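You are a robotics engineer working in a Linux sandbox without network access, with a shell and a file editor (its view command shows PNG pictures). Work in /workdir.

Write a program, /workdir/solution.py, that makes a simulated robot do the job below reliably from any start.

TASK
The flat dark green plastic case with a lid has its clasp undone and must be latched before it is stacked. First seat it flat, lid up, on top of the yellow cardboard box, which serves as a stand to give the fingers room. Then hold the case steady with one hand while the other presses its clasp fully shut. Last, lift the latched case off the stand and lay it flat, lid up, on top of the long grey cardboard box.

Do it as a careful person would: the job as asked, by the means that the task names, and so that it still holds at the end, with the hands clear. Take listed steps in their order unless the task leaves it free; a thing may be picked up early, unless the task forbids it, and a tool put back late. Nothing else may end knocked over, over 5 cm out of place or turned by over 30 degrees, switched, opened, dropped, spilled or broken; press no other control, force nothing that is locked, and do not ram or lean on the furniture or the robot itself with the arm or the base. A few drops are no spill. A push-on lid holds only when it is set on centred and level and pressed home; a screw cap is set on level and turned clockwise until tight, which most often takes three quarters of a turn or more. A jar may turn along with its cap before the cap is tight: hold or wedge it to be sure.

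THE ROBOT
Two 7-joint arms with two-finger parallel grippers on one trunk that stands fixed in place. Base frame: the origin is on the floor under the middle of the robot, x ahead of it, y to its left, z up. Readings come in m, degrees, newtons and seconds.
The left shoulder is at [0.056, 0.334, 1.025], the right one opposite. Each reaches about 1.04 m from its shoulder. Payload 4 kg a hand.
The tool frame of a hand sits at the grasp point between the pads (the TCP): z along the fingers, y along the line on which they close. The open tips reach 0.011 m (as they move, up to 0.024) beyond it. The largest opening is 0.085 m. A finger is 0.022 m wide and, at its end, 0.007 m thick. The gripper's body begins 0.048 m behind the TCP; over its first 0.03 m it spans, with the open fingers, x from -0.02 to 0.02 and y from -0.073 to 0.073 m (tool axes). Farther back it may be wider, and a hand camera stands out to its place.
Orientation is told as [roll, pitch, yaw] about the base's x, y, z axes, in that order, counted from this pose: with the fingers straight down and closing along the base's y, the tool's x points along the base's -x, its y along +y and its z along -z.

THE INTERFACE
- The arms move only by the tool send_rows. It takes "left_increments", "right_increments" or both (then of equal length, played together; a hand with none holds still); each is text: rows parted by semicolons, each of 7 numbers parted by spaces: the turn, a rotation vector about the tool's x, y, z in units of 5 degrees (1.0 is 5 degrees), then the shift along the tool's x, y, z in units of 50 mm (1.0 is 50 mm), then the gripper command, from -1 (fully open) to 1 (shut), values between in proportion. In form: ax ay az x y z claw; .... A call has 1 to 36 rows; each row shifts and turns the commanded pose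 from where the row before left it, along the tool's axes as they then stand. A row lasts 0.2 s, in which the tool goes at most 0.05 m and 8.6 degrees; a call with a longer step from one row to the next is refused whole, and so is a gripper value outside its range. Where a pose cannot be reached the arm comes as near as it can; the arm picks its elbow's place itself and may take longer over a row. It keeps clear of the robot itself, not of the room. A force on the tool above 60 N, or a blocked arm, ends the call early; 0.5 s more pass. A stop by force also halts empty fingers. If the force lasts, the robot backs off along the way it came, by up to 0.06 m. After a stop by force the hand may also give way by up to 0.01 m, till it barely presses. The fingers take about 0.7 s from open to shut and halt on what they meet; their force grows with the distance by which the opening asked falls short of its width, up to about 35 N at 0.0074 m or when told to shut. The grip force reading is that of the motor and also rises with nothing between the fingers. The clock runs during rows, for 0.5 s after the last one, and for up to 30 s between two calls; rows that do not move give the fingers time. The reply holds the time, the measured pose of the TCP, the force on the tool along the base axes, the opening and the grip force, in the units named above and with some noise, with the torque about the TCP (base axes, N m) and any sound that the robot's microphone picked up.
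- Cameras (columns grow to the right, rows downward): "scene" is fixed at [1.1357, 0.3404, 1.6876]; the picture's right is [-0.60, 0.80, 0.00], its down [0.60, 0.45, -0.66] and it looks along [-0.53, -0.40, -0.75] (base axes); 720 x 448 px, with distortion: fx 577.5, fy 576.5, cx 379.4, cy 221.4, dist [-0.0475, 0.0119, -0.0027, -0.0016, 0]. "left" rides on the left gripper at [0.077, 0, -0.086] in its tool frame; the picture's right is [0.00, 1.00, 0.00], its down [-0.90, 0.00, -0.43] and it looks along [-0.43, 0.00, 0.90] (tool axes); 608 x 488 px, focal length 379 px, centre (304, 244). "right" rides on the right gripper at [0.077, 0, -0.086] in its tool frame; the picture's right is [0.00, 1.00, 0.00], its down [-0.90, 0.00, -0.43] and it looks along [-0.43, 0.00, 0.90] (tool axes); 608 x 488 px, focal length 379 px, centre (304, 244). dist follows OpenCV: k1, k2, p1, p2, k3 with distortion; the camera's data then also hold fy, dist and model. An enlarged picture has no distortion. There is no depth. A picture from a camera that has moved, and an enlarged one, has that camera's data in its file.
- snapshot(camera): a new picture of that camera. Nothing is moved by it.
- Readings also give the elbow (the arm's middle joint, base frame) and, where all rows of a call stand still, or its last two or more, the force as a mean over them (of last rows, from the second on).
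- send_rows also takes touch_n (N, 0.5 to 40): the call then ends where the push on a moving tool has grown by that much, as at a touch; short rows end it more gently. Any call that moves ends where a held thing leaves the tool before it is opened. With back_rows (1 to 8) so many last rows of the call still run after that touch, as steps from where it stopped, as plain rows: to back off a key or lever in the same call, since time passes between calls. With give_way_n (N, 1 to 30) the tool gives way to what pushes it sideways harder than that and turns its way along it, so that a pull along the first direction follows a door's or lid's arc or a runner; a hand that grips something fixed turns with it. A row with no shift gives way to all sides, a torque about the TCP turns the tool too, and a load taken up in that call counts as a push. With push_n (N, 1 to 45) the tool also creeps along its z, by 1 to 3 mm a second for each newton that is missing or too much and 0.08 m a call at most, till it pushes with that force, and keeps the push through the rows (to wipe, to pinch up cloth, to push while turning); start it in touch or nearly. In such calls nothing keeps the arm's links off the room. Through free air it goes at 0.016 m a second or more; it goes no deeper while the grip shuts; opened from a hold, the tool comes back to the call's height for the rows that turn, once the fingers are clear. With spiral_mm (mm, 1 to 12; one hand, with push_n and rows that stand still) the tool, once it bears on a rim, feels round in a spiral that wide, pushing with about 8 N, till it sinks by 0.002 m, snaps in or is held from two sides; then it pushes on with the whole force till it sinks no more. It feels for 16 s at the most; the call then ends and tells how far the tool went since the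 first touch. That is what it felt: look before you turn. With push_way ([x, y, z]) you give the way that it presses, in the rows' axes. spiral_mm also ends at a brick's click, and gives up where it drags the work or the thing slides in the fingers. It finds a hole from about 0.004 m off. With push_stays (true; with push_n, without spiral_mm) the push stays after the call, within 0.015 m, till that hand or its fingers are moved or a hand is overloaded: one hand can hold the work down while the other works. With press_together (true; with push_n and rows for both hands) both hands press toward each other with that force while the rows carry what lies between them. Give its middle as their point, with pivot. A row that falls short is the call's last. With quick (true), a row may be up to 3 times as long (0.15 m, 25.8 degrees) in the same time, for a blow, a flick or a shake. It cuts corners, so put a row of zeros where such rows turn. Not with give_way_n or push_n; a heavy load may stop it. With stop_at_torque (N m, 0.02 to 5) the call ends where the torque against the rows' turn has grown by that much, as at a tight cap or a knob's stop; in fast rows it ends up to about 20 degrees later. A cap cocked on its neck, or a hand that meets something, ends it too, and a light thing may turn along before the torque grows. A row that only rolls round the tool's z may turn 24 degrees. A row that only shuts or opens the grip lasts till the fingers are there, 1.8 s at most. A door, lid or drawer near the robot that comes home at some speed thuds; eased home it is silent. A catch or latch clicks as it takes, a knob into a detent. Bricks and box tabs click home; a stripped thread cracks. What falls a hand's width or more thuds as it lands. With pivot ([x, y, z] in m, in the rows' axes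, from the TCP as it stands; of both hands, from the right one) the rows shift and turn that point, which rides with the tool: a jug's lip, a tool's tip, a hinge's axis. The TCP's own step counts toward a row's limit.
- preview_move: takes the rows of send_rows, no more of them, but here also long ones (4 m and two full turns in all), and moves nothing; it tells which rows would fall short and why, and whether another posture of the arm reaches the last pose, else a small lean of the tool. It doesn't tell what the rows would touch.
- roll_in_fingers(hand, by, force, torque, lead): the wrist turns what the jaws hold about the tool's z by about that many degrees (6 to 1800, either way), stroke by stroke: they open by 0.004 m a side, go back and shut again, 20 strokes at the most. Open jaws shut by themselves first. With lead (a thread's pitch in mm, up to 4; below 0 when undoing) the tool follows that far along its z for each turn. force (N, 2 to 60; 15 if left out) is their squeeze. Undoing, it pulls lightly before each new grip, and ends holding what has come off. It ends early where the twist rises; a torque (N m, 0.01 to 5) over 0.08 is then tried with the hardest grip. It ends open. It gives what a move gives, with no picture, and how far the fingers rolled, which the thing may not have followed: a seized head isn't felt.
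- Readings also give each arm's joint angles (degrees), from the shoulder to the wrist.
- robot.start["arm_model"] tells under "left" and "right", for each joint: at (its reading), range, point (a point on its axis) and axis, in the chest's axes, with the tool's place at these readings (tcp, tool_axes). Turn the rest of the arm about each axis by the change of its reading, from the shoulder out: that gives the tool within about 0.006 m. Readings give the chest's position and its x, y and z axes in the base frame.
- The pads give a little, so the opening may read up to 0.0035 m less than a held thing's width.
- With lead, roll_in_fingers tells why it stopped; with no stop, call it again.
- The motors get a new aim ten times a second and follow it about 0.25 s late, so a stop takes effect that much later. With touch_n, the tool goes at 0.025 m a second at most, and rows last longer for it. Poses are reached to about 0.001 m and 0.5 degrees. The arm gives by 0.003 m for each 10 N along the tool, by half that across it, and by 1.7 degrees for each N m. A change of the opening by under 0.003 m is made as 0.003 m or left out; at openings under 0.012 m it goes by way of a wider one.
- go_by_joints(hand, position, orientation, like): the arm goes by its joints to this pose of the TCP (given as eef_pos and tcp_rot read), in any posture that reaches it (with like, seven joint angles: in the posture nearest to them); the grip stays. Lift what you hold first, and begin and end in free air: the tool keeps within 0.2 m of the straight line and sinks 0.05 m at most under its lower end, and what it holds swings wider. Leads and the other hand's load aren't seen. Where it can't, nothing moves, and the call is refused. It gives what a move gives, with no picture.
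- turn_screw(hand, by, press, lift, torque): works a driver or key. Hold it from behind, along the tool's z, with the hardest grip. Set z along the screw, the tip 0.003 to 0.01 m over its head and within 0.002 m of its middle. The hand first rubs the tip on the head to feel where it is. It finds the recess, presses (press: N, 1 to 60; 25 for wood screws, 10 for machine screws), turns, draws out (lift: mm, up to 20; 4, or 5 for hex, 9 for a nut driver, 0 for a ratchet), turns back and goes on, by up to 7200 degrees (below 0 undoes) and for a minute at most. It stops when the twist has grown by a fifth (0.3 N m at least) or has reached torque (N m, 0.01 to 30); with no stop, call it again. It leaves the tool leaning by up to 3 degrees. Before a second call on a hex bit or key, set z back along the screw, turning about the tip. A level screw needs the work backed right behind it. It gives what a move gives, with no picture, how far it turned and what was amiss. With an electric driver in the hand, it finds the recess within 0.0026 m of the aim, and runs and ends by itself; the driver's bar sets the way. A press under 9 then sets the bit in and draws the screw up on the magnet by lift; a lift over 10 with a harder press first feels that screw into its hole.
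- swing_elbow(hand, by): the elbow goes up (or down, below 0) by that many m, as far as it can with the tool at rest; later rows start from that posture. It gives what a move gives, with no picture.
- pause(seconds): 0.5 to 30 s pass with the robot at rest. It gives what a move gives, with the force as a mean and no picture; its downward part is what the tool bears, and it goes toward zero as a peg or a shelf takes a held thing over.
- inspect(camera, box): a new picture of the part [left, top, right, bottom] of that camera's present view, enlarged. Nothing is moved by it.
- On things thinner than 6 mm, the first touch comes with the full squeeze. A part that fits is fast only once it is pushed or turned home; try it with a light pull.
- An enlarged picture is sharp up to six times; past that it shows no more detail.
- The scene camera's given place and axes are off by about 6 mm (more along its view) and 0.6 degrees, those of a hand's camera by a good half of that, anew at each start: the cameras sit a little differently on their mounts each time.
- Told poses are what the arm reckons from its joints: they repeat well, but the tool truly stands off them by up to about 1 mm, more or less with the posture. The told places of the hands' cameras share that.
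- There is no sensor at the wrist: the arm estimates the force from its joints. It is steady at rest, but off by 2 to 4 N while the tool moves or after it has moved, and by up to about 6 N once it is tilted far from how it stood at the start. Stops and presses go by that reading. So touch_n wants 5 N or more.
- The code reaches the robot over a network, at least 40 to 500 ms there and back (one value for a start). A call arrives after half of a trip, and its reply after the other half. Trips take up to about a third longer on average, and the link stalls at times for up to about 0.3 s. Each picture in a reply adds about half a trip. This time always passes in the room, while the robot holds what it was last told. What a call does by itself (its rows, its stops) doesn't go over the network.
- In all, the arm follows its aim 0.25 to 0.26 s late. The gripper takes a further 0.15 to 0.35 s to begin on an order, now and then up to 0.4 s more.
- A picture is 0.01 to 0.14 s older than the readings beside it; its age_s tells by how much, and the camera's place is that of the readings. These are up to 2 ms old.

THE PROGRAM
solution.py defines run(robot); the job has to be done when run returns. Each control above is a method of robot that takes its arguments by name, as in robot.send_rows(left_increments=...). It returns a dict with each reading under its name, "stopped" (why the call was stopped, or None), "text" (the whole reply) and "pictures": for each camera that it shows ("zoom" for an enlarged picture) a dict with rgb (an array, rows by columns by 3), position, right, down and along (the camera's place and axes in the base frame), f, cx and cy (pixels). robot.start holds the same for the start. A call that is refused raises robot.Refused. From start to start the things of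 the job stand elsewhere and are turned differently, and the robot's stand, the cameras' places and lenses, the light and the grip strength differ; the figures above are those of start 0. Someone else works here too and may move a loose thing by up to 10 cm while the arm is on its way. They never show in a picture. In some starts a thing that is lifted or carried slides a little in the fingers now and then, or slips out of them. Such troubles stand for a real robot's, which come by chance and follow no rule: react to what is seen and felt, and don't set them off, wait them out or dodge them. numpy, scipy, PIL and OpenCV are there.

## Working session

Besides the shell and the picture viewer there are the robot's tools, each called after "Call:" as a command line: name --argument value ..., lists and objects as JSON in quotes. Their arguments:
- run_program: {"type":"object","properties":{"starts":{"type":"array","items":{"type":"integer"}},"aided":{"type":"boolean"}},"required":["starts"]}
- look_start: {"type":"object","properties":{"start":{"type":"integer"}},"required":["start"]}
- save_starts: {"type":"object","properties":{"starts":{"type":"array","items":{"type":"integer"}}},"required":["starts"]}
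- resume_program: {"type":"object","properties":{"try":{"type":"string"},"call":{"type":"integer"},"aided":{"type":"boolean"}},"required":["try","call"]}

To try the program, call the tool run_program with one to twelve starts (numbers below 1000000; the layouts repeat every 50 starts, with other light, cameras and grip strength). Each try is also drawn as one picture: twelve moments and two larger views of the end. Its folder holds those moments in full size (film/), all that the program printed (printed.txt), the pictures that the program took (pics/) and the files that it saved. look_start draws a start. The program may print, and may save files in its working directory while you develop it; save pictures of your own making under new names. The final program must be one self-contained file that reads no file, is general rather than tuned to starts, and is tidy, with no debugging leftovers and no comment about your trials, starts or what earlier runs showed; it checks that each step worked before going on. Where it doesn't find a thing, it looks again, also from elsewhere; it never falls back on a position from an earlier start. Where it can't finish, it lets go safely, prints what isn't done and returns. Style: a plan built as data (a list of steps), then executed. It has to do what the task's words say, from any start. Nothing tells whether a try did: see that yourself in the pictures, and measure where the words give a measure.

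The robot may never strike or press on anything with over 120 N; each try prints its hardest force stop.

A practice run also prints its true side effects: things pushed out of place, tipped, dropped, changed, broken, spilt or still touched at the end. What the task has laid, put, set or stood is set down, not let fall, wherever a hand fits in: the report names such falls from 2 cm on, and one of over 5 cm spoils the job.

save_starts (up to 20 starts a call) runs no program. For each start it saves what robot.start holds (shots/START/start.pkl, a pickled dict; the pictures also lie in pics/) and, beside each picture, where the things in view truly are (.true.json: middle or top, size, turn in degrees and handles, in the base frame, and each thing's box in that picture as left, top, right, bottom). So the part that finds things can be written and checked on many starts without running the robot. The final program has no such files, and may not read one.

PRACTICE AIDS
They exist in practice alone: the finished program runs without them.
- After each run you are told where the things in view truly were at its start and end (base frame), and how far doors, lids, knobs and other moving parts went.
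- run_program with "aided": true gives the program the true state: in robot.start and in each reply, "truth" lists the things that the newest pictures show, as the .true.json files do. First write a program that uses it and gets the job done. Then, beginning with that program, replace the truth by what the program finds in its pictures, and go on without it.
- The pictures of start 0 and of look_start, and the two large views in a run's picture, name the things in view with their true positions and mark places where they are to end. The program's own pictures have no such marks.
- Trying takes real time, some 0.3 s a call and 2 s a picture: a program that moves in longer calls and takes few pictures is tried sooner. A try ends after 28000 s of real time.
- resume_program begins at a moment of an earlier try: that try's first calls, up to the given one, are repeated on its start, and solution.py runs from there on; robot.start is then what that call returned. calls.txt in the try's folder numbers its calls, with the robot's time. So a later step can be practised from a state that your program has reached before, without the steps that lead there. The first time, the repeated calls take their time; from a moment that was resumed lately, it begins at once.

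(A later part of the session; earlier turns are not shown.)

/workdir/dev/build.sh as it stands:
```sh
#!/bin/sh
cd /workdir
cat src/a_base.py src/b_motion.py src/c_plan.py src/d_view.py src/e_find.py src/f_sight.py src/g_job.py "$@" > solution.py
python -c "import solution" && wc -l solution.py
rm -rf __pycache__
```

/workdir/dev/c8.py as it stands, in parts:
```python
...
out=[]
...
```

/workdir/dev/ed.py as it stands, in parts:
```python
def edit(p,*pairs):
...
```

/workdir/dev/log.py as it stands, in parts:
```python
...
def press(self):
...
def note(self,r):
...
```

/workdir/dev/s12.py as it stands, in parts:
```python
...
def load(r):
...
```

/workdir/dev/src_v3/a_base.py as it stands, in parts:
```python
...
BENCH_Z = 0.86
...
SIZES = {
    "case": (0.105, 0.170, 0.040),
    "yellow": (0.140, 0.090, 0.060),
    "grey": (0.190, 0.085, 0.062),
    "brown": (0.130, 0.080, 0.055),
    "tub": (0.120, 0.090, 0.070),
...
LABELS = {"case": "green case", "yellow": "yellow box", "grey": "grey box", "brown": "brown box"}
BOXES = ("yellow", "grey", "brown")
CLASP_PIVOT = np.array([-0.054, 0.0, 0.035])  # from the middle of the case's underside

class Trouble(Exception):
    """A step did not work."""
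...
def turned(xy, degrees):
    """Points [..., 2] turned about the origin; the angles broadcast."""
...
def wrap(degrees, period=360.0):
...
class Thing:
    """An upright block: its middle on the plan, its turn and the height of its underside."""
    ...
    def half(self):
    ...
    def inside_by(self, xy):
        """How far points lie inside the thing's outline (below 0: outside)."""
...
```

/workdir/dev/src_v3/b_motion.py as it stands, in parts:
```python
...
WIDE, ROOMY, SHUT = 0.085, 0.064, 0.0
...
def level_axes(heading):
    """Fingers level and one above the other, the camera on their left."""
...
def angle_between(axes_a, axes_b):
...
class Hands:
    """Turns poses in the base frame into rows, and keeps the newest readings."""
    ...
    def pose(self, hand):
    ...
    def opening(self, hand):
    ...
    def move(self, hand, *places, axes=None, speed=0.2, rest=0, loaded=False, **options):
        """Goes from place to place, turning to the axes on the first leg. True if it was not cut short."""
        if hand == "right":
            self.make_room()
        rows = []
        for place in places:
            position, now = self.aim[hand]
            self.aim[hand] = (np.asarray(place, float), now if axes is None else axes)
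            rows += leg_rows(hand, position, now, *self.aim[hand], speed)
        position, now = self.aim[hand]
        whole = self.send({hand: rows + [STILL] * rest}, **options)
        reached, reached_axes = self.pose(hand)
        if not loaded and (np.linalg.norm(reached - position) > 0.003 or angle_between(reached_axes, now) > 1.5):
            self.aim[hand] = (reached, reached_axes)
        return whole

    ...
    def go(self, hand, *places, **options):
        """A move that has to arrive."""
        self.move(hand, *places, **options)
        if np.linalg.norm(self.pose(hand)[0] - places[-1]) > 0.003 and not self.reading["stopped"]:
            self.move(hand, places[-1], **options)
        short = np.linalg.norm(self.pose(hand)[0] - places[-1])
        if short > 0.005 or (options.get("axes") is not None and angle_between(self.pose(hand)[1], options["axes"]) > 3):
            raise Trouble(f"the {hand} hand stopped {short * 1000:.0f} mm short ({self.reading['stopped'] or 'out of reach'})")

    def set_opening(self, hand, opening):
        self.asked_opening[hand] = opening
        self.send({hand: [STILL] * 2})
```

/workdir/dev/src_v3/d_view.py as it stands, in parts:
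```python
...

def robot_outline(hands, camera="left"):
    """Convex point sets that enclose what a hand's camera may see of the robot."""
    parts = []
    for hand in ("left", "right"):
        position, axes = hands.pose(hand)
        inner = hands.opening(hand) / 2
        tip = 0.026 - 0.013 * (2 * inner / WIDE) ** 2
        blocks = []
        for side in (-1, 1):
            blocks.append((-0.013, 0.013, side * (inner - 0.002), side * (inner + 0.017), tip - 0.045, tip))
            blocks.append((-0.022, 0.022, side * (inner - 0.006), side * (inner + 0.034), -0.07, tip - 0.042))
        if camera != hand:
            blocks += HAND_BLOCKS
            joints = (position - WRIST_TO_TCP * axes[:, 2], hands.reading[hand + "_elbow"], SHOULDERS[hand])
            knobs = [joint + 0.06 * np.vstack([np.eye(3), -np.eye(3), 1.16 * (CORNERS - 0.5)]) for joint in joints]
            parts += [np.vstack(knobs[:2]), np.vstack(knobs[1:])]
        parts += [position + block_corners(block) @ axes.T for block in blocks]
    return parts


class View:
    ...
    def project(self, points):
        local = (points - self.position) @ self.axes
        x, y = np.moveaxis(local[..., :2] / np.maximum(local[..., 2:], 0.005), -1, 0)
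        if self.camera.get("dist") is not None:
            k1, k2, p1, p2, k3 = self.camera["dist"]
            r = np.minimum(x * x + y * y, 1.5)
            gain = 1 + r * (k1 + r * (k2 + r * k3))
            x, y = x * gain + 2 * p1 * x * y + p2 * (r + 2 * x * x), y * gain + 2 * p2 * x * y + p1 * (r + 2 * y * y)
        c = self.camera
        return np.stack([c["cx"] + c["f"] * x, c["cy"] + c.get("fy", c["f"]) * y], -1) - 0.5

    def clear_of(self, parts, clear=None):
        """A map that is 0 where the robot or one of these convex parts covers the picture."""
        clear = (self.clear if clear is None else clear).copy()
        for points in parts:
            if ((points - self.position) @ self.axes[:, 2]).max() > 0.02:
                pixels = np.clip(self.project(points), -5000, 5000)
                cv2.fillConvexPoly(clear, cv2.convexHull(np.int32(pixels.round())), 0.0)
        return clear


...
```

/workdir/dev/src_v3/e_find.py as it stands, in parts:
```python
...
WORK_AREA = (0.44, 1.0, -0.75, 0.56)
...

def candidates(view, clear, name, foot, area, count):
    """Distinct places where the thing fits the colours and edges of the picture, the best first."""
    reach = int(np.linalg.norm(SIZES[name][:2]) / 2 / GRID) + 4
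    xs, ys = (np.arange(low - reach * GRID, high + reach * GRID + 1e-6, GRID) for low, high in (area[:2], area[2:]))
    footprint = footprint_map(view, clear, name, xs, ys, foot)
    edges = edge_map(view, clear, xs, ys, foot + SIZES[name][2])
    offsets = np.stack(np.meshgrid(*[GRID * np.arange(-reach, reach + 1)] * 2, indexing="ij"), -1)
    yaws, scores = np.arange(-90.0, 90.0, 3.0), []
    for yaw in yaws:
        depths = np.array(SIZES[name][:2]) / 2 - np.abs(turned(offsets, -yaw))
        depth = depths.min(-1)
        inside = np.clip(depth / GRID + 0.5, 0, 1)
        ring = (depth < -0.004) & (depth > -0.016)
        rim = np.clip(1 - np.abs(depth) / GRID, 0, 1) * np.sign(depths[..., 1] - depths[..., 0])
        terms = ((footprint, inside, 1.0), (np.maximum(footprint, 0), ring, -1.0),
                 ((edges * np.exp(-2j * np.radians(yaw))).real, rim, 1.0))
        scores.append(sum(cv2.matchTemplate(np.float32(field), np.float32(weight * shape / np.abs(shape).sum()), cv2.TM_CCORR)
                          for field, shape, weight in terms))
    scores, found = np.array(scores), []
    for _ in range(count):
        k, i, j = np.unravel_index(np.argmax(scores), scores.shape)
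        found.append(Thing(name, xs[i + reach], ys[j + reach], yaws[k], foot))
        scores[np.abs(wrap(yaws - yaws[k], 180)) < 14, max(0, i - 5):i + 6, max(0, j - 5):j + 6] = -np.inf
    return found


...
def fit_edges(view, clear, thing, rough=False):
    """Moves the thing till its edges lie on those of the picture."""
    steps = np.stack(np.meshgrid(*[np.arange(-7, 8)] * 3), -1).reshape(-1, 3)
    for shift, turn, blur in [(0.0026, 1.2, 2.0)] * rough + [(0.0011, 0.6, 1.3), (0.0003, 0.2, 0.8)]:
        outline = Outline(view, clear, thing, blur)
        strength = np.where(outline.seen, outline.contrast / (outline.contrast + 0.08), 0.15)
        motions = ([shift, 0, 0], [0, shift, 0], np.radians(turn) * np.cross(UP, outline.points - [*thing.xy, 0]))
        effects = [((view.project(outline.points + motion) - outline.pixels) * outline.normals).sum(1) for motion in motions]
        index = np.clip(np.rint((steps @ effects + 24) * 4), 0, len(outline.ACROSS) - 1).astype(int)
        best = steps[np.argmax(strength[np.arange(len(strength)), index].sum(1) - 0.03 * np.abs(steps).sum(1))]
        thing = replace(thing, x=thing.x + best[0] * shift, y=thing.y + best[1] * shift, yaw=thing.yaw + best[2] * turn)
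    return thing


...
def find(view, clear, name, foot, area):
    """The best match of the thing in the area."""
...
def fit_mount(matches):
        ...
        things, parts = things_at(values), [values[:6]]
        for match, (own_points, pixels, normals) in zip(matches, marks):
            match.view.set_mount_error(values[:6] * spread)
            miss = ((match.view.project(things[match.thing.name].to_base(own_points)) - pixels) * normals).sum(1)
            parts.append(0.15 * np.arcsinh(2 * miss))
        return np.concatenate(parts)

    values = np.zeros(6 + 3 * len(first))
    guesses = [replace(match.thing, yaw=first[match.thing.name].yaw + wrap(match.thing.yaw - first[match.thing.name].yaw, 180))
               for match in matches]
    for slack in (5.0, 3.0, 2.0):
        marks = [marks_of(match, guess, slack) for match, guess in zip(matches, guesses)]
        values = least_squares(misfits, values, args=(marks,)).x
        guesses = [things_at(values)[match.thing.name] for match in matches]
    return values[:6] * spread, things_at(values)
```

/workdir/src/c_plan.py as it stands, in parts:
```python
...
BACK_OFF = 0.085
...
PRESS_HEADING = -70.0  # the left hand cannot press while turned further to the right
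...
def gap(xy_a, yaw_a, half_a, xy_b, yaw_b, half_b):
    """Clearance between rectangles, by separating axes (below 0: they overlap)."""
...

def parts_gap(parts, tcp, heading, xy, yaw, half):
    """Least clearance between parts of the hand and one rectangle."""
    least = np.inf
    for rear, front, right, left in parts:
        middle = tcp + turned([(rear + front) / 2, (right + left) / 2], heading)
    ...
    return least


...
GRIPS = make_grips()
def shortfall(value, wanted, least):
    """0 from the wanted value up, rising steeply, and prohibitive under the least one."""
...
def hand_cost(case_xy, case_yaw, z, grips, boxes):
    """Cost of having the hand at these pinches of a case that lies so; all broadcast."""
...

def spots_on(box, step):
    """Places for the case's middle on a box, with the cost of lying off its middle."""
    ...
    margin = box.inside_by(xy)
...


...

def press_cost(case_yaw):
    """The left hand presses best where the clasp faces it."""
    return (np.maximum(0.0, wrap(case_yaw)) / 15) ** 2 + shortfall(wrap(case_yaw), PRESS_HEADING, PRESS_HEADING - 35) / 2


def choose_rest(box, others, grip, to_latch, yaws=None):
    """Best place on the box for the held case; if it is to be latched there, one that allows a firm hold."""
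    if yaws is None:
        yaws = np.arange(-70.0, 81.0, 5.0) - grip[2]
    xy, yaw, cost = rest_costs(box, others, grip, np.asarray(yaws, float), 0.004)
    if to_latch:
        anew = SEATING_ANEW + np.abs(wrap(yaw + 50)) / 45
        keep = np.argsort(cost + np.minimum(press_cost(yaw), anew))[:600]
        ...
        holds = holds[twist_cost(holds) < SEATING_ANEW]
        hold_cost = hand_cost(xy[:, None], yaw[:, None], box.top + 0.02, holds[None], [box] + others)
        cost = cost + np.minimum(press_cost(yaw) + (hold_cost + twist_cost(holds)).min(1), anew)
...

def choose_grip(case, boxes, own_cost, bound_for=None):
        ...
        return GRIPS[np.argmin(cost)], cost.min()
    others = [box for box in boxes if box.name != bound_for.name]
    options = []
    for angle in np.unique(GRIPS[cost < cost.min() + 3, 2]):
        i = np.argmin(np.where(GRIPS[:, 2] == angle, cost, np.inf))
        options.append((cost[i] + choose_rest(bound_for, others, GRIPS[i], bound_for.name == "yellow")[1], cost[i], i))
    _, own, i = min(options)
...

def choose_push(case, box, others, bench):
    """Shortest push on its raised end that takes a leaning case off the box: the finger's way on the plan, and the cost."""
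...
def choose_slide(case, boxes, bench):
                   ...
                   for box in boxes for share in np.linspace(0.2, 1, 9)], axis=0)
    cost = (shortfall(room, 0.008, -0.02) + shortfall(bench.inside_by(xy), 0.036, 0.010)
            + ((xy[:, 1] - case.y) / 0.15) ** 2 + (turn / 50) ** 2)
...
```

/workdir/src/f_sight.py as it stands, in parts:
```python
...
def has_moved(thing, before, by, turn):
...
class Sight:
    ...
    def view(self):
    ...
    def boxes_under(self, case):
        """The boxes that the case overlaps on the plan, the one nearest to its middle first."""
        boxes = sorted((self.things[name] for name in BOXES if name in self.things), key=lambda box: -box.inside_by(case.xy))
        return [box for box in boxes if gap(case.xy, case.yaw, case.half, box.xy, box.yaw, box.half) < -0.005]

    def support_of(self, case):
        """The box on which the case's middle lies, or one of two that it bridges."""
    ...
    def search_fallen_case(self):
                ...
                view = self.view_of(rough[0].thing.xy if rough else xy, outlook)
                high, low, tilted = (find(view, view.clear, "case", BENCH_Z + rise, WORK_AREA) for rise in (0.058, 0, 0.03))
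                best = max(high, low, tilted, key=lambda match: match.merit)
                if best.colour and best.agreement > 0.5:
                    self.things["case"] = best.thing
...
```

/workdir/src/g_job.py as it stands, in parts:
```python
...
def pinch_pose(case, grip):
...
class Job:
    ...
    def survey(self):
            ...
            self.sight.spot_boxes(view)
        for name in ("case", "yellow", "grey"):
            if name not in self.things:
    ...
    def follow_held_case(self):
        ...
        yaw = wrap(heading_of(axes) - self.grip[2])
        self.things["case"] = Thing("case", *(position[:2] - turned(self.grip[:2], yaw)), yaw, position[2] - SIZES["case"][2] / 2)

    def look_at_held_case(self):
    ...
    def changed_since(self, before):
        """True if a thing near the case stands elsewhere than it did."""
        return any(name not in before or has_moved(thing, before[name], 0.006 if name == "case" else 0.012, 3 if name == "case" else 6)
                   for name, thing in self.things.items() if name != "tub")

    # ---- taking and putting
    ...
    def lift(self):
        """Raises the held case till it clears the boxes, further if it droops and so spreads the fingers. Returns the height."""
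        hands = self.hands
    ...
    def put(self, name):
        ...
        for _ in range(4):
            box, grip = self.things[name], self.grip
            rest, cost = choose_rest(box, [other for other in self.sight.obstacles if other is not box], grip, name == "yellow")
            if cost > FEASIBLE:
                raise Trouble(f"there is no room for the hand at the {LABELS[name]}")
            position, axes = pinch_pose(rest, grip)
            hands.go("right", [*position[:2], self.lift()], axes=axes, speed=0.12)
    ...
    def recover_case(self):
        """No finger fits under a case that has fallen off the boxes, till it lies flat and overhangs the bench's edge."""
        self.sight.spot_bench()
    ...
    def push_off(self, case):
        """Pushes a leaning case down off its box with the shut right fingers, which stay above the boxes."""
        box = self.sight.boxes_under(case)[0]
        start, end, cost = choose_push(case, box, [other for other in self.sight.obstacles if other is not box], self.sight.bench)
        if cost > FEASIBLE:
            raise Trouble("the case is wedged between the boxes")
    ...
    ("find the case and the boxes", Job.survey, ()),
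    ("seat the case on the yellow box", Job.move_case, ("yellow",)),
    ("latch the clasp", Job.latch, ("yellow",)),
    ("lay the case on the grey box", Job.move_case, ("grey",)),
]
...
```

```bash
cd /workdir && grep "^R" runs/036_start151/log.txt | tail -22 | sed -E 's/ L \[.*\] (None|stopped)/ \1/' | cut -c1-190
```

```text
R 262.0 [0.6662, -0.2991, 0.9213] [0.1, 25.2, 179.1] 0.0623 [0.6, 0.8, 10.5] [0.1, 0.1, -0.05] [42.1, 45.6, 66.6, 95.5, -62.6, 49.7, 43.6] None
R 263.3 [0.657, -0.2991, 0.9302] [0.1, 25.1, 179.1] 0.0638 [1.7, 1.0, -1.2] [-0.03, 0.13, -0.08] [43.3, 43.9, 67.4, 96.7, -61.1, 49.8, 43.2] stopped in row 3 (right hand): the held thing lef
R 265.2 [0.6285, -0.2984, 1.0503] [0.0, 25.2, 179.2] 0.0638 [1.1, 0.0, -0.8] [0.16, 0.08, -0.12] [50.8, 34.7, 78.7, 89.6, -47.6, 62.2, 32.9] None
R 266.7 [0.6281, -0.2994, 1.1505] [0.1, 25.1, 179.2] 0.0638 [2.4, 0.8, -3.1] [-0.08, 0.08, -0.03] [49.2, 31.4, 82.3, 73.9, -42.2, 76.9, 25.3] None
R 273.5 [0.6991, -0.2997, 1.26] [90.0, 0.2, -85.1] 0.0638 [3.4, -3.6, -2.6] [-0.09, -0.54, 0.64] [6.4, 9.8, 7.0, 115.0, 9.3, -35.2, 81.0] None
R 277.3 [0.6992, -0.2998, 1.26] [90.0, 0.2, -85.1] 0.0638 [2.3, -2.6, -2.8] [-0.1, -0.51, 0.52] [6.4, 9.8, 7.0, 115.0, 9.3, -35.2, 81.0] None
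R 283.1 [0.5224, -0.2689, 1.0494] [90.3, -0.2, -123.9] 0.0638 [2.2, -1.6, -1.2] [-0.04, -0.41, 0.12] [73.1, 41.5, 33.9, 133.3, -83.8, -67.4, 97.5] None
R 285.0 [0.5225, -0.2681, 1.0497] [90.2, -0.2, -124.0] 0.0638 [2.2, -0.5, -0.2] [0.0, -0.26, -0.06] [73.2, 41.3, 33.9, 133.2, -83.9, -67.4, 97.8] None
R 289.0 [0.5226, -0.2693, 0.8807] [90.3, -0.2, -123.9] 0.0638 [2.3, -1.6, -1.5] [-0.37, -0.38, 0.19] [69.0, 71.4, 25.6, 127.4, -87.0, -65.9, 73.5] None
R 291.6 [0.543, -0.2865, 0.8815] [90.2, -0.1, -122.3] 0.0638 [1.4, -0.5, -1.5] [-0.33, -0.39, 0.05] [65.7, 72.4, 28.0, 128.6, -79.8, -65.6, 68.7] None
R 295.0 [0.594, -0.3184, 0.8812] [90.3, -0.1, -122.3] 0.0638 [2.6, -1.7, -1.6] [-0.36, -0.22, 0.26] [57.9, 73.0, 32.0, 125.3, -70.6, -64.5, 67.5] None
R 296.2 [0.594, -0.3181, 0.8792] [90.3, -0.1, -122.3] 0.0638 [2.7, -1.8, -0.8] [-0.3, -0.17, 0.3] [57.9, 73.3, 31.8, 125.1, -70.6, -64.6, 67.3] None
R 298.6 [0.5938, -0.3182, 0.8807] [90.5, 0.0, -122.3] 0.0399 [1.5, -2.0, 0.1] [-0.45, -0.47, 0.33] [58.0, 73.4, 31.9, 125.1, -70.8, -64.8, 67.1] None
R 303.3 [0.5936, -0.3179, 1.0048] [90.0, -0.3, -122.3] 0.0399 [3.2, 0.1, -3.7] [-0.29, -0.31, -0.24] [61.4, 52.4, 39.8, 131.1, -65.5, -60.5, 81.4] None
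R 307.1 [0.5937, -0.3181, 1.0046] [90.0, -0.3, -122.3] 0.0399 [2.6, 0.0, -2.9] [-0.31, -0.23, -0.06] [61.3, 52.4, 39.8, 131.0, -65.5, -60.5, 81.3] None
R 317.1 [0.6047, -0.5831, 1.0057] [90.0, -0.3, -85.1] 0.0403 [3.3, -2.3, -4.8] [-0.11, -0.46, 0.43] [-6.7, 117.8, 117.2, 123.9, -34.1, -117.3, -41.8] None
R 320.0 [0.6052, -0.5831, 0.9648] [90.1, -0.3, -85.2] 0.0403 [2.5, -3.4, -3.7] [-0.18, -0.47, 0.71] [-4.2, 122.6, 112.1, 123.2, -37.2, -114.1, -37.6] None
R 323.2 [0.6047, -0.5834, 0.9422] [90.8, -0.1, -85.2] 0.0399 [2.4, -2.9, -0.4] [0.1, -0.36, 0.75] [-2.8, 125.8, 109.3, 122.2, -40.2, -111.4, -35.7] stopped in row 11 (right hand): the force 
R 324.4 [0.6043, -0.5812, 0.9426] [90.3, 0.0, -85.4] 0.0399 [3.1, -5.6, -1.7] [0.03, -0.78, 0.82] [-2.6, 125.7, 109.6, 122.8, -39.5, -111.7, -36.1] None
R 327.0 [0.6042, -0.5814, 0.9418] [89.9, -0.3, -84.9] 0.0642 [2.6, -2.2, -2.7] [0.02, -0.59, 0.59] [-3.2, 125.6, 110.1, 122.4, -39.6, -112.4, -36.0] None
R 328.9 [0.5722, -0.5847, 0.9415] [89.9, -0.3, -84.9] 0.0642 [3.6, -1.9, -1.8] [-0.02, -0.46, 0.58] [-6.2, 125.6, 108.4, 125.7, -43.0, -118.0, -38.1] None
R 330.0 [0.5687, -0.5848, 0.9532] [90.3, 0.0, -85.4] 0.0642 [3.1, -2.8, -3.4] [-0.02, -0.81, 0.6] [-7.4, 126.0, 111.1, 126.8, -43.8, -117.4, -41.4] None
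```

```bash
cd /workdir && cat > dev/j2.py <<'E'
import re,glob,sys,numpy as np,pickle
st=pickle.load(open(glob.glob('shots/*/start.pkl')[0],'rb')); print([j['range'] for j in st['arm_model']['right']['joints']] if 'joints' in st['arm_model']['right'] else st['arm_model']['right'])
for f in sorted(glob.glob('runs/0*/log.txt')):
    if int(f[5:8])<int(sys.argv[1]): continue
    J=[];P=[]
    for l in open(f):
        if l.startswith('R '):
            g=re.findall(r'\[([^\]]*)\]',l)
            if len(g)>4: J.append(eval(g[4])); P.append(eval(g[0]))
    J=np.array(J)
    if len(J)<30: continue
    J=J[12:]; a=np.abs(J).max(0)
    if a[1]>90 or a[5]>100 or a[6]>160 or a[3]>138 or a[2]>60: print(f[5:-8],a.round(),'end',P[-1],J[-1].round())
E
python dev/j2.py 18
```

```text
{'at': [32.1, 9.54, -6.05, 70.92, 1.01, 99.6, 142.17], 'range': [[-175.0, 175.0], [-126.0, 126.0], [-175.0, 175.0], [2.0, 145.0], [-175.0, 175.0], [-117.0, 117.0], [-175.0, 175.0]], 'point': [[0.06, -0.33, -0.1284], [0.0629, -0.3346, 0.0], [0.0958, -0.3214, 0.2075], [0.1214, -0.2979, 0.4151], [0.2796, -0.1667, 0.4499], [0.3619, -0.1024, 0.4676], [0.3618, -0.1022, 0.3001]], 'axis': [[0.0, 0.0, 1.0], [-0.5313, 0.8472, 0.0], [-0.1403, -0.088, -0.9862], [-0.6164, 0.7872, 0.0175], [-0.7781, -0.6056, -0.1667], [-0.6142, 0.7892, 0.0001], [0.0002, 0.0, 1.0]], 'slides': [False, False, False, False, False, False, False], 'tcp': [0.3618, -0.1022, 0.1581], 'tool_axes': [[-1.0, -0.0011, 0.0002], [-0.0011, 1.0, 0.0], [-0.0002, 0.0, -1.0]]}
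021_start103 [ 53.  75.  12. 121.  99. 107. 110.] end (0.6546, -0.5469, 1.0503) [ -48.   64.    0.   55.   99. -105.   30.]
021_start104 [ 58.  65.  15. 130.  94. 101. 119.] end (0.5678, -0.2933, 1.0505) [ 30.  40. -15. 123. -79. -96. 109.]
021_start105 [ 62.  65.  26. 130.  96. 101. 130.] end (0.6155, -0.3546, 1.0509) [-27.  44.  14. 108.  83. -96.  60.]
021_start106 [ 62.  64.  20. 131.  85. 102. 113.] end (0.5423, -0.4498, 1.0503) [-41.  39.  16. 126.  81. -97.  72.]
021_start107 [ 63.  69.  16. 130.  95. 101. 140.] end (0.5777, -0.3526, 1.0507) [-28.  41.  16. 119.  82. -97.  67.]
021_start108 [ 62.  61.  15. 131.  94. 102. 120.] end (0.5161, -0.1985, 1.0513) [ 47.  38. -12. 131. -80. -96. 102.]
021_start109 [ 55.  63.  15. 128.  78. 100. 111.] end (0.5619, -0.3785, 1.0508) [-31.  38.  15. 128.  77. -95.  73.]
021_start112 [ 62.  61.  15. 132.  90. 100. 111.] end (0.505, -0.3339, 1.0504) [ 32.  38. -15. 132. -88. -98. 101.]
022_start2016 [ 69.  62.  38. 145. 107. 118. 120.] end (0.7, -0.3, 1.2595) [  8.  10.   8. 115.  10. -35.  81.]
022_start300014 [ 66.  75.  10. 135.  98. 107. 149.] end (0.6998, -0.2992, 1.2597) [  7.  10.   7. 115.  10. -36.  81.]
022_start41022 [ 60.  63.  27. 145.  91. 114. 118.] end (0.6993, -0.3002, 1.2608) [  6.  10.   7. 115.  10. -35.  81.]
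022_start5010 [ 50.  76.  22. 145.  87. 108. 115.] end (0.6789, -0.571, 1.0502) [ -44.   66.   13.   52.   86. -108.   28.]
022_start70011 [ 53.  63.  22. 145.  85. 109. 126.] end (0.7001, -0.2996, 1.2599) [  3.  10.   3. 115.   8. -35.  83.]
022_start900018 [ 54.  62.  32. 145.  84. 116. 122.] end (0.7, -0.3001, 1.26) [  7.  10.   8. 115.  10. -35.  81.]
023_start2016 [ 86.  62.  21. 131. 108. 108. 119.] end (0.5371, -0.4666, 1.0512) [-45.  40.  14. 118.  88. -98.  68.]
023_start300014 [ 66.  75.  16. 131.  98. 107. 149.] end (0.5913, -0.3116, 1.0509) [-20.  39.  16. 126.  71. -94.  71.]
023_start41022 [ 65.  62.  13. 130.  97. 102. 118.] end (0.5383, -0.47, 1.0508) [-44.  38.  13. 128.  78. -94.  74.]
023_start5010 [ 60.  64.  15. 129.  96. 100. 123.] end (0.6132, -0.3006, 1.0506) [ 28.  43. -12. 113. -79. -93. 116.]
023_start70011 [ 62.  63.  23. 131.  96. 102. 130.] end (0.5429, -0.4459, 1.0516) [-41.  38.  15. 126.  81. -96.  72.]
025_start105 [ 70.  75.  13. 131.  96. 101. 146.] end (0.5213, 0.2757, 1.0496) [ 69.  58. -13.  71. -70. -81. 142.]
025_start118 [ 72.  63.  34. 133.  86. 104. 122.] end (0.6338, -0.0801, 1.0511) [ 25.  44.  34. 121.  46. -93.  60.]
025_start2016 [ 84.  63.  22. 132. 103. 108. 115.] end (0.5777, -0.4899, 1.0519) [ -48.   51.    4.   88.  100. -102.   50.]
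026_start12029 [ 62.  71.   7. 134.  97. 105. 141.] end (0.5255, -0.184, 1.0501) [ 54.  40.  -4. 118. -91. -92. 112.]
026_start1265 [ 62.  76.  25. 128.  95. 103. 150.] end (0.6386, -0.3099, 1.0496) [ -20.   48.   16.   98.   84. -100.   55.]
026_start340017 [ 60.  76.  15. 129.  87. 100. 150.] end (0.5801, -0.3039, 1.0502) [-23.  38.  12. 129.  71. -93.  75.]
026_start55523 [ 64.  65.  30. 128.  97. 103. 127.] end (0.6674, -0.4154, 1.0495) [-28.  51.  17.  92.  81. -99.  50.]
026_start674 [ 58.  63.  21. 114.  92. 102. 126.] end (0.6001, -0.4473, 1.0493) [ -38.   48.   12.   97.   91. -101.   54.]
026_start7305 [ 63.  66.  25. 139.  99. 102. 164.] end (0.6309, -0.3594, 1.051) [ -25.   47.   17.   99.   84. -101.   55.]
026_start88811 [ 61.  68.  23. 128.  97. 103. 137.] end (0.5334, -0.4264, 1.0514) [-42.  38.  13. 125.  85. -96.  72.]
026_start9920 [ 80.  67.  16. 121. 107. 104. 138.] end (0.5278, -0.4399, 1.0513) [ -47.   45.    6.  103.  102. -102.   60.]
028_start432116 [ 72.  61.  18. 130. 108. 102. 122.] end (0.5527, -0.4825, 1.0502) [ -49.   48.    6.   98.   99. -101.   57.]
028_start650523 [ 58.  66.  26. 131.  97. 103. 128.] end (0.6712, -0.4199, 1.0507) [ -30.   53.   16.   84.   84. -102.   45.]
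028_start674 [ 56.  66.  18. 135.  96. 103. 134.] end (0.5928, -0.4522, 1.0515) [ -42.   50.    8.   92.   96. -102.   52.]
028_start7305 [ 62.  63.  12. 139.  82.  94. 140.] end (0.7003, -0.2996, 1.2601) [  4.  10.   4. 115.   9. -35.  82.]
028_start77720 [ 83.  72.  25. 131. 114. 110. 148.] end (0.5203, -0.4393, 1.051) [ -49.   45.    4.  104.  104. -101.   60.]
028_start9920 [ 84.  75.  25. 132. 116. 111. 148.] end (0.5294, -0.4404, 1.0515) [ -48.   45.    6.  102.  103. -102.   59.]
030_start7305 [ 67.  68.  22. 127. 101. 104. 138.] end (0.6323, -0.3624, 1.0511) [ -28.   50.   13.   92.   89. -102.   52.]
031_start7305 [ 77.  69.  68. 134.  99. 104. 133.] end (0.6324, -0.3613, 1.0514) [ -28.   49.   12.   93.   90. -101.   52.]
032_start151 [ 75.  69.  73. 135.  79. 114. 129.] end (0.5234, -0.5219, 1.0509) [-50.  38.  14. 126.  79. -95.  73.]
032_start157 [ 63.  69.  17. 139.  95. 100. 140.] end (0.6998, -0.3001, 1.2601) [  5.  10.   6. 115.  10. -35.  81.]
032_start172 [ 73.  84.  72. 137. 120. 118. 175.] end (0.5451, -0.4811, 1.0515) [-43.  37.  14. 131.  72. -94.  76.]
034_start152 [ 64.  66.  14. 131.  99. 103. 134.] end (0.5763, -0.3138, 1.0511) [ 26.  38. -14. 129. -71. -94. 106.]
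034_start160 [ 63.  77. 103. 144. 150. 109. 176.] end (0.6187, -0.2948, 1.0506) [ 43.  40.  12. 121. -73. -76. 106.]
034_start164 [ 97. 110. 141. 136. 176.  90. 177.] end (0.6995, -0.3, 1.2601) [  8.  10.   8. 115.  10. -35.  80.]
034_start177 [ 96.  71.  70. 145.  73. 113. 125.] end (0.561, -0.5825, 1.0497) [-46.  41.  19. 118.  72. -95.  66.]
035_start153 [ 57.  62.  11. 139.  57.  92. 120.] end (0.7002, -0.3, 1.2607) [  5.  10.   6. 115.  10. -35.  81.]
035_start160 [ 74.  67.  71. 133. 143. 107. 175.] end (0.6005, -0.3084, 1.0509) [ 25.  40. -13. 125. -69. -92. 108.]
035_start164 [ 68.  71.  70. 139.  80.  87. 145.] end (0.6999, -0.3, 1.2605) [  5.  10.   6. 115.  10. -35.  81.]
035_start171 [ 62.  61.  11. 139.  70.  92. 127.] end (0.6997, -0.2998, 1.2603) [  5.  10.   6. 115.  10. -35.  81.]
036_start151 [ 73. 126. 117. 134.  94. 118. 120.] end (0.5687, -0.5848, 0.9532) [  -7.  126.  111.  127.  -44. -117.  -41.]
036_start155 [ 66.  68.  25. 145. 101. 105. 138.] end (0.5234, -0.3892, 1.0508) [-57.  40. -10. 126.  90. -84.  75.]
036_start171 [ 60.  68.  70. 141. 156. 107. 164.] end (0.6202, -0.5405, 1.0515) [-52.  41.  -5. 117.  66. -77.  72.]
```

```bash
cd /workdir && tail -6 runs/036_start151/calls.txt; cat > dev/exp_elbow.py <<'E'

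def run(robot):
    h=Hands(robot); h.asked_opening['right']=ROOMY; p,a=h.aim['right']; out=p-BACK_OFF*a[:,2]
    def show(): print(h.reading['right_eef_pos'],h.reading['right_joint angles'],h.reading['right_elbow'],h.reading['stopped'])
    show(); print(h.move('right',out,speed=.06)); show()
    h.note(robot.swing_elbow(hand='right',by=0.3)); show()
    print(h.move('right',out,speed=.06)); show()
    print(h.move('right',[*out[:2],1.05])); show()
E
dev/build.sh dev/exp_elbow.py
```

```text
137 324.4 s send_rows
138 324.9 s snapshot
139 327.0 s send_rows
140 328.9 s send_rows
141 330.0 s send_rows
142 330.5 s snapshot
1345 solution.py
```

Call:
resume_program --try "036_start151" --call 139

```text
start 151: the program ran to its end; ended at 333 s after 4 calls; force stops 0; side effects: none; picture: runs/037_start151/film.png
truly, at the start (base frame, m): green parts case middle [0.769, 0.215, 0.93], turned -90.0 degrees; chipboard screw box middle [0.784, -0.122, 0.89], turned 89.0 degrees; green case clasp middle [0.705, 0.215, 0.949], turned to 70.0 degrees (shut 0.0, open 80.0); wire wool box middle [0.682, -0.495, 0.891], turned -80.0 degrees
truly, at the end (base frame, m): green parts case middle [0.65, -0.529, 0.937], turned -100.0 degrees; chipboard screw box middle [0.784, -0.122, 0.89], turned 89.0 degrees; green case clasp middle [0.596, -0.519, 0.947], turned to -0.0 degrees (shut 0.0, open 80.0); wire wool box middle [0.655, -0.512, 0.891], turned -65.0 degrees; green case lid middle [0.651, -0.529, 0.957], turned to -0.0 degrees (shut 0.0, open 170.0); spent battery tub middle [0.81, -0.69, 0.895], turned -90.0 degrees; sanding block middle [0.965, -0.525, 0.875], turned -114.0 degrees; cross screwdriver middle [0.925, -0.33, 0.875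], turned 98.0 degrees
truly, parts that move: green case clasp turns from 0 (shut) to 80 (open) degrees: 70 at the start, -0 to 70 on the way, -0 at the end; green case lid turns from 0 (shut) to 170 (open) degrees: -0 at the start, -0 to -0 on the way, -0 at the end; left workbench drawer slides from 0 (shut) to 544 (open) mm: 0 at the start, 0 to 0 on the way, 0 at the end; started screw turns from 0 (shut) to 1656 (open) degrees: 0 at the start, 0 to 0 on the way, 0 at the end; right workbench drawer slides from 0 (shut) to 544 (open) mm: 0 at the start, 0 to 0 on the way, 0 at the end; parts scale tare button slides from 0 (shut) to 2 (open) mm: -0 at the start, -0 to -0 on the way, -0 at the end
[0.6044, -0.5814, 0.9417] [-3.2, 125.6, 110.1, 122.4, -39.6, -112.4, -36.0] [0.3981, -0.3632, 0.7751] None
False
[0.5714, -0.585, 0.9415] [-6.3, 125.6, 108.4, 125.7, -43.1, -118.1, -38.1] [0.395, -0.3809, 0.775] None
[0.5717, -0.5847, 0.9415] [-6.3, 125.6, 108.4, 125.6, -43.1, -118.1, -38.1] [0.395, -0.3809, 0.775] None
False
[0.5717, -0.5847, 0.9414] [-6.3, 125.6, 108.4, 125.6, -43.1, -118.1, -38.1] [0.395, -0.3809, 0.775] None
False
[0.5686, -0.585, 0.9521] [-7.4, 126.0, 111.0, 126.7, -43.9, -117.4, -41.3] [0.3921, -0.387, 0.772] None
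```

```bash
cd /workdir && grep -E " 30[3-7]\.[0-9] s" runs/036_start151/calls.txt; cat > dev/exp_elbow.py <<'E'

def run(robot):
    h=Hands(robot); h.asked_opening['right']=SHUT
    def show(): print(h.reading['time_s'],h.reading['right_eef_pos'],h.reading['right_joint angles'],h.reading['right_elbow'],h.reading['stopped'],h.opening('right'))
    show()
    h.note(robot.swing_elbow(hand='right',by=0.1)); show()
    print(h.move('right',[0.6047, -0.5831, 1.0057],axes=level_axes(5),speed=.12)); show()
E
dev/build.sh dev/exp_elbow.py
```

```text
129 303.3 s send_rows
130 303.8 s snapshot
131 307.1 s send_rows
132 307.6 s snapshot
1344 solution.py
```

Call:
resume_program --try "036_start151" --call 132

```text
start 151: the program ran to its end; ended at 318 s after 2 calls; force stops 0; side effects: green case is still touched; green case lid is still touched; picture: runs/038_start151/film.png
truly, at the start (base frame, m): green parts case middle [0.769, 0.215, 0.93], turned -90.0 degrees; chipboard screw box middle [0.784, -0.122, 0.89], turned 89.0 degrees; green case clasp middle [0.705, 0.215, 0.949], turned to 70.0 degrees (shut 0.0, open 80.0); wire wool box middle [0.682, -0.495, 0.891], turned -80.0 degrees
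truly, at the end (base frame, m): green parts case middle [0.65, -0.53, 0.999], turned -100.0 degrees; chipboard screw box middle [0.784, -0.122, 0.89], turned 89.0 degrees; green case clasp middle [0.596, -0.52, 1.01], turned to -0.0 degrees (shut 0.0, open 80.0); wire wool box middle [0.655, -0.512, 0.891], turned -65.0 degrees; green case lid middle [0.651, -0.53, 1.02], turned to -0.0 degrees (shut 0.0, open 170.0); spent battery tub middle [0.81, -0.69, 0.895], turned -90.0 degrees; sanding block middle [0.965, -0.525, 0.875], turned -114.0 degrees; cross screwdriver middle [0.925, -0.33, 0.875], turned 98.0 degrees; paint brush middle [0.99, -0.7, 0.868], turned 13.0 degrees
truly, parts that move: green case clasp turns from 0 (shut) to 80 (open) degrees: 70 at the start, -0 to 70 on the way, -0 at the end; green case lid turns from 0 (shut) to 170 (open) degrees: -0 at the start, -0 to -0 on the way, -0 at the end; left workbench drawer slides from 0 (shut) to 544 (open) mm: 0 at the start, 0 to 0 on the way, 0 at the end; started screw turns from 0 (shut) to 1656 (open) degrees: 0 at the start, 0 to 0 on the way, 0 at the end; right workbench drawer slides from 0 (shut) to 544 (open) mm: 0 at the start, 0 to 0 on the way, 0 at the end; parts scale tare button slides from 0 (shut) to 2 (open) mm: -0 at the start, -0 to -0 on the way, -0 at the end
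307.6 [0.5939, -0.3178, 1.0045] [61.3, 52.5, 39.8, 131.0, -65.5, -60.5, 81.3] [0.2271, -0.0382, 1.2781] None 0.0399
309.2 [0.5939, -0.3178, 1.0046] [61.3, 52.4, 39.8, 131.0, -65.5, -60.5, 81.3] [0.2271, -0.0382, 1.2781] None 0.0399
True
317.7 [0.6046, -0.5828, 1.0054] [-6.5, 117.6, 116.7, 123.9, -34.2, -117.4, -41.7] [0.426, -0.3868, 0.8249] None 0.0399
```

```bash
cd /workdir && python - <<'E'
import glob,json,collections
c=collections.Counter()
for f in glob.glob('shots/*/pics/*left*.json')+glob.glob('runs/*/pics/*00*left.json'):
    if 'true' in f: continue
    j=json.load(open(f)); c[(j.get('dist') is not None,j.get('model'))]+=1
print(c)
E
dev/build.sh; awk 'length>120{print FILENAME":"FNR": "length}' src/*.py; python - <<'E'
import ast,re
s=open('/workdir/solution.py').read(); t=ast.parse(s); names=set()
for n in ast.walk(t):
    if isinstance(n,(ast.FunctionDef,ast.ClassDef)): names.add(n.name)
    if isinstance(n,ast.Name) and isinstance(n.ctx,ast.Store): names.add(n.id)
    if isinstance(n,ast.Attribute) and isinstance(n.ctx,ast.Store): names.add(n.attr)
    if isinstance(n,ast.arg): names.add(n.arg)
print([n for n in names if len(re.findall(r'\b'+n+r'\b',s))<2])
E
python -m pyflakes solution.py 2>&1 | head; cat dev/t3.py | head -40
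```

```text
Counter({(False, None): 599})
1337 solution.py
src/b_motion.py:153: 121
src/b_motion.py:154: 127
src/c_plan.py:129: 121
src/c_plan.py:164: 124
src/c_plan.py:169: 122
src/c_plan.py:178: 121
src/e_find.py:75: 126
src/e_find.py:133: 125
src/e_find.py:237: 127
src/f_sight.py:106: 125
src/f_sight.py:154: 124
src/g_job.py:105: 130
src/g_job.py:118: 135
src/g_job.py:159: 129
src/g_job.py:175: 128
src/g_job.py:268: 122
src/g_job.py:285: 130
['run']
python3.13: No module named pyflakes
import sys,time; sys.path.insert(0,'dev')
exec(open('src/a_base.py').read()+open('src/b_motion.py').read()+open('src/c_plan.py').read())
from truths import layout
def info(c,g,B):
    tcp=c.xy+turned(g[:2],c.yaw); h=np.array(c.yaw+g[2])
    return f'g({g[0]*1e3:3.0f},{g[1]*1e3:3.0f},{g[2]:4.0f}) c{pad_cover(g)*100:3.0f} th{h:4.0f} gap{hand_gap(tcp,h,c.foot+.02,B)*1e3:3.0f} r{reach_cost(tcp,h):.1f}'
def synth(i):
    r=np.random.default_rng(i)
    while True:
        o=r.uniform(-.05,.05,2); c=np.array([.72,.215])+o
        y=Thing('yellow',*(o+[r.uniform(.635,.76),r.uniform(-.145,.035)]),r.uniform(-90,90))
        g=Thing('grey',*(o+[r.uniform(.63,.785),r.uniform(-.5,-.21)]),r.uniform(-90,90))
        case=Thing('case',c[0]+.001,c[1],0.,.915)
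        if gap(y.xy,y.yaw,y.half,g.xy,g.yaw,g.half)>.025 and gap(y.xy,y.yaw,y.half,case.xy,0,case.half)>.038:
            return dict(case=case,yellow=y,grey=g,brown=Thing('brown',c[0]-.039,c[1]+.02,90.))
a,b=int(sys.argv[1]),int(sys.argv[2]); only=len(sys.argv)>3
for i in range(a,b):
    L=layout(i,Thing) if i<30 else synth(i); B=[L[n] for n in BOXES]; t=time.time(); s=L['case']; out=f'{i:3d} '; worst=0
    for n in range(2):
        g,c=choose_grip(s,B,carry_cost,L['yellow']); out+=info(s,g,B)
        s,c2=choose_rest(L['yellow'],[L['grey'],L['brown']],g,True)
        h,c3=choose_grip(s,B,twist_cost); worst=max(worst,c,c2-c3)
        out+=f' | psi{s.yaw:4.0f} m{L["yellow"].inside_by(s.xy)*1e3:3.0f} '+info(s,g,B)[21:]+' | '+info(s,h,B)+f' lev{(abs(h[1])-.004-.4*(h[0]+.058))*1e3:3.0f} c{c3:.1f}'
        if c3<2.5 or n: break
        out+='\n  R '
    k,c4=choose_grip(s,B,carry_cost,L['grey'])
    e,c5=choose_rest(L['grey'],[L['yellow'],L['brown']],k,False); worst=max(worst,c4,c5)
    if not only or n or worst>2.5: print(out,'|',info(s,k,B),f'| m{L["grey"].inside_by(e.xy)*1e3:3.0f}',info(e,k,B)[21:],f'w{worst:.1f}',flush=True)
```

```bash
cd /workdir && python - <<'E'
exec(open('dev/ed.py').read())
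edit('src/b_motion.py',(("        short = np.linalg.norm(self.pose(hand)[0] - places[-1])","    def set_opening"),'''        position, axes = self.pose(hand)
        short = np.linalg.norm(position - places[-1])
        if short > 0.005 or angle_between(axes, options.get("axes", axes)) > 3:
            why = self.reading["stopped"] or "out of reach"
            raise Trouble(f"the {hand} hand stopped {short * 1000:.0f} mm short ({why})")

'''))
edit('src/c_plan.py',('''    return (np.maximum(0.0, wrap(case_yaw)) / 15) ** 2 + shortfall(wrap(case_yaw), PRESS_HEADING, PRESS_HEADING - 35) / 2
''','''    yaw = wrap(case_yaw)
    return (np.maximum(0.0, yaw) / 15) ** 2 + shortfall(yaw, PRESS_HEADING, PRESS_HEADING - 35) / 2
'''),('''def choose_rest(box, others, grip, to_latch, yaws=None):
    """Best place on the box for the held case; if it is to be latched there, one that allows a firm hold."""
    if yaws is None:
        yaws = np.arange(-70.0, 81.0, 5.0) - grip[2]
    xy, yaw, cost = rest_costs(box, others, grip, np.asarray(yaws, float), 0.004)
    if to_latch:
''','''def choose_rest(box, boxes, grip):
    """Best place on the box for the held case; on the stand, one that allows a firm hold for the press."""
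    xy, yaw, cost = rest_costs(box, boxes, grip)
    if box.name == STAND:
'''),("holds[None], [box] + others)","holds[None], boxes)"),
(("def spots_on(box, step):","def press_cost"),'''def spots_on(box):
    """Places for the case's middle on a box, with the cost of lying off its middle."""
    x, y = np.meshgrid(np.arange(-0.08, 0.0801, 0.004), np.arange(-0.032, 0.0321, 0.004))
    offset = np.stack([x.ravel(), y.ravel()], -1)
    xy = box.xy + turned(offset, box.yaw)
    margin = box.inside_by(xy)
    cost = shortfall(margin, 0.036, 0.014) + (np.linalg.norm(offset, axis=-1) / 0.05) ** 2
    return xy[margin >= 0.014], cost[margin >= 0.014]


def rest_costs(box, boxes, grip):
    """Every way to set the case, held so, on one of the boxes: middles, turns and costs."""
    (spots, spot_cost), yaws = spots_on(box), np.arange(-70.0, 81.0, 5.0) - grip[2]
    xy, yaw = np.repeat(spots, len(yaws), axis=0), np.tile(yaws, len(spots))
    cost = np.repeat(spot_cost, len(yaws)) + hand_cost(xy, yaw, box.top + 0.02, grip, boxes)
    cost += sum(shortfall(case_gap(xy, yaw, other), 0.015, 0.003) for other in boxes if other.name != box.name)
    return xy, yaw, cost


'''),('''def parts_gap(''','''def case_gap(xy, yaw, box):
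    """Clearance on the plan between a box and the case, if that lies so."""
    return gap(xy, yaw, np.array(SIZES["case"][:2]) / 2, box.xy, box.yaw, box.half)


def parts_gap('''),('''    others = [box for box in boxes if box.name != bound_for.name]
''',''),("choose_rest(bound_for, others, GRIPS[i], bound_for.name == \"yellow\")[1]","choose_rest(bound_for, boxes, GRIPS[i])[1]"),
(("def choose_push","    cost = (shortfall(room, 0.008"),'''def choose_push(case, box, boxes, bench):
    """Shortest push on its raised end that takes a leaning case off the box: the finger's start, end and cost."""
    angle, length = map(np.ravel, np.meshgrid(np.arange(-180, 180, 10), np.arange(0.01, 0.121, 0.004)))
    ways = turned([1.0, 0.0], angle)
    goals = case.xy + length[:, None] * ways
    contacts = case.xy - ways / (np.abs(turned(ways, -case.yaw)) / case.half).max(1, keepdims=True)
    cost = length / 0.05 + shortfall(case_gap(goals, case.yaw, box), 0.016, 0.006)
    cost += shortfall(box.inside_by(contacts), 0.0, -0.03) + shortfall(bench.inside_by(goals), 0.06, 0.03)
    cost += sum(shortfall(case_gap(goals, case.yaw, other), 0.0, -0.04) for other in boxes if other.name != box.name)
    i = np.argmin(cost)
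    return contacts[i] - 0.035 * ways[i], contacts[i] + (length[i] - 0.008) * ways[i], cost[i]


def choose_slide(case, boxes, bench):
    """Best place at the bench's edge to which the case can be slid, straight past the boxes, to be pinched there."""
    inside, y, turn = np.meshgrid([0.020, 0.028, 0.036], np.arange(-0.12, 0.121, 0.012), np.arange(-90, 91, 7.5))
    xy, turn = np.stack([bench.x - bench.half[0] + inside.ravel(), case.y + y.ravel()], -1), turn.ravel()
    room = np.min([case_gap(case.xy + share * (xy - case.xy), case.yaw + share * turn, box)
                   for box in boxes for share in np.linspace(0.2, 1, 9)], axis=0)
'''))
edit('src/a_base.py',('''BOXES = ("yellow", "grey", "brown")
''','''BOXES = ("yellow", "grey", "brown")  # the case begins on the brown one
STAND, STACK = "yellow", "grey"
'''))
edit('src/d_view.py',('''def robot_outline(hands, camera="left"):
    """Convex point sets that enclose what a hand's camera may see of the robot."""''','''def robot_outline(hands):
    """Convex point sets that enclose what the left hand's camera may see of the robot."""'''),("        if camera != hand:","        if hand == \"right\":"),
(("        x, y = np.moveaxis(local[..., :2]","    def clear_of"),'''        centre = np.array([self.camera["cx"], self.camera["cy"]]) - 0.5
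        return centre + self.camera["f"] * local[..., :2] / np.maximum(local[..., 2:], 0.005)

'''))
edit('src/e_find.py',('''        scores.append(sum(cv2.matchTemplate(np.float32(field), np.float32(weight * shape / np.abs(shape).sum()), cv2.TM_CCORR)
                          for field, shape, weight in terms))
''','''        scores.append(sum(weight / np.abs(shape).sum() * cv2.matchTemplate(np.float32(field), np.float32(shape), cv2.TM_CCORR)
                          for field, shape, weight in terms))
'''),(('''        terms = ((footprint, inside''','''    scores, found ='''),'''        scores.append(weighted_means(footprint, inside) - weighted_means(np.maximum(footprint, 0), ring)
                      + weighted_means((edges * np.exp(-2j * np.radians(yaw))).real, rim))
'''),('''def candidates(''','''def weighted_means(field, shape):
    """The field's mean under the shape, for every place of the shape."""
    return cv2.matchTemplate(np.float32(field), np.float32(shape / np.abs(shape).sum()), cv2.TM_CCORR)


def candidates('''),('''        effects = [((view.project(outline.points + motion) - outline.pixels) * outline.normals).sum(1) for motion in motions]
''','''        effects = [((view.project(outline.points + motion) - outline.pixels) * outline.normals).sum(1)
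                   for motion in motions]
'''),('''    guesses = [replace(match.thing, yaw=first[match.thing.name].yaw + wrap(match.thing.yaw - first[match.thing.name].yaw, 180))
               for match in matches]
''','''    guesses = [replace(thing, yaw=first[thing.name].yaw + wrap(thing.yaw - first[thing.name].yaw, 180))
               for thing in (match.thing for match in matches)]
'''))
edit('src/f_sight.py',(("        boxes = sorted((self.things[name]","    def support_of"),'''        boxes = [box for box in self.obstacles if box.name in BOXES and case_gap(case.xy, case.yaw, box) < -0.005]
        return sorted(boxes, key=lambda box: -box.inside_by(case.xy))

'''),('''                high, low, tilted = (find(view, view.clear, "case", BENCH_Z + rise, WORK_AREA) for rise in (0.058, 0, 0.03))
''','''                high, low, tilted = (find(view, view.clear, "case", BENCH_Z + rise, WORK_AREA)
                                     for rise in (0.058, 0.0, 0.03))
'''))
edit('src/g_job.py',('''        self.things["case"] = Thing("case", *(position[:2] - turned(self.grip[:2], yaw)), yaw, position[2] - SIZES["case"][2] / 2)
''','''        xy = position[:2] - turned(self.grip[:2], yaw)
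        self.things["case"] = Thing("case", *xy, yaw, position[2] - SIZES["case"][2] / 2)
'''),('''        return any(name not in before or has_moved(thing, before[name], 0.006 if name == "case" else 0.012, 3 if name == "case" else 6)
                   for name, thing in self.things.items() if name != "tub")
''','''        return any(name not in before or has_moved(thing, before[name], *((0.006, 3) if name == "case" else (0.012, 6)))
                   for name, thing in self.things.items() if name != "tub")
'''),('"""True if a thing near the case stands elsewhere than it did."""','"""True if the case or a box stands elsewhere than it did."""'),
('''"""Raises the held case till it clears the boxes, further if it droops and so spreads the fingers. Returns the height."""''','''"""Raises the held case over the boxes, further if it droops and spreads the fingers. Returns the height."""'''),
('''            box, grip = self.things[name], self.grip
            rest, cost = choose_rest(box, [other for other in self.sight.obstacles if other is not box], grip, name == "yellow")
''','''            rest, cost = choose_rest(self.things[name], self.sight.obstacles, self.grip)
'''),("position, axes = pinch_pose(rest, grip)","position, axes = pinch_pose(rest, self.grip)"),
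('''"""No finger fits under a case that has fallen off the boxes, till it lies flat and overhangs the bench's edge."""''','''"""No finger fits under a case that fell off the boxes, till it lies flat and overhangs the bench's edge."""'''),
('''        box = self.sight.boxes_under(case)[0]
        start, end, cost = choose_push(case, box, [other for other in self.sight.obstacles if other is not box], self.sight.bench)
''','''        start, end, cost = choose_push(case, self.sight.boxes_under(case)[0], self.sight.obstacles, self.sight.bench)
'''),('Job.move_case, ("yellow",)),\n    ("latch the clasp", Job.latch, ("yellow",))','Job.move_case, (STAND,)),\n    ("latch the clasp", Job.latch, (STAND,))'),('Job.move_case, ("grey",))','Job.move_case, (STACK,))'),('for name in ("case", "yellow", "grey"):','for name in ("case", STAND, STACK):'))
edit('dev/t3.py',("choose_rest(L['yellow'],[L['grey'],L['brown']],g,True)","choose_rest(L['yellow'],B,g)"),("choose_rest(L['grey'],[L['yellow'],L['brown']],k,False)","choose_rest(L['grey'],B,k)"))
E
dev/build.sh; awk 'length>120{print FILENAME":"FNR": "length}' src/*.py; (python dev/t3.py 0 30 x > /tmp/a.txt &  python dev/t3.py 30 70 x > /tmp/b.txt; wait); cat /tmp/a.txt /tmp/b.txt | cut -c1-250
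```

```text
1339 solution.py
 20 g(-32,-72,  22) c 86 th  22 gap  8 r0.0 | psi -68 m 38 th -45 gap 14 r0.4 | g( 32,-75,  60) c 71 th  -8 gap 11 r0.0 lev 35 c2.5
  R g(-32,-66,  68) c 96 th   0 gap 10 r0.0 | psi -88 m 33 th -20 gap 10 r0.0 | g( 32,-66,  90) c 96 th   2 gap  9 r0.1 lev 26 c0.3 | g(-36,-66,  52) c 90 th -35 gap 10 r0.0 | m 34 th  60 gap 10 r0.2 w1.1
```

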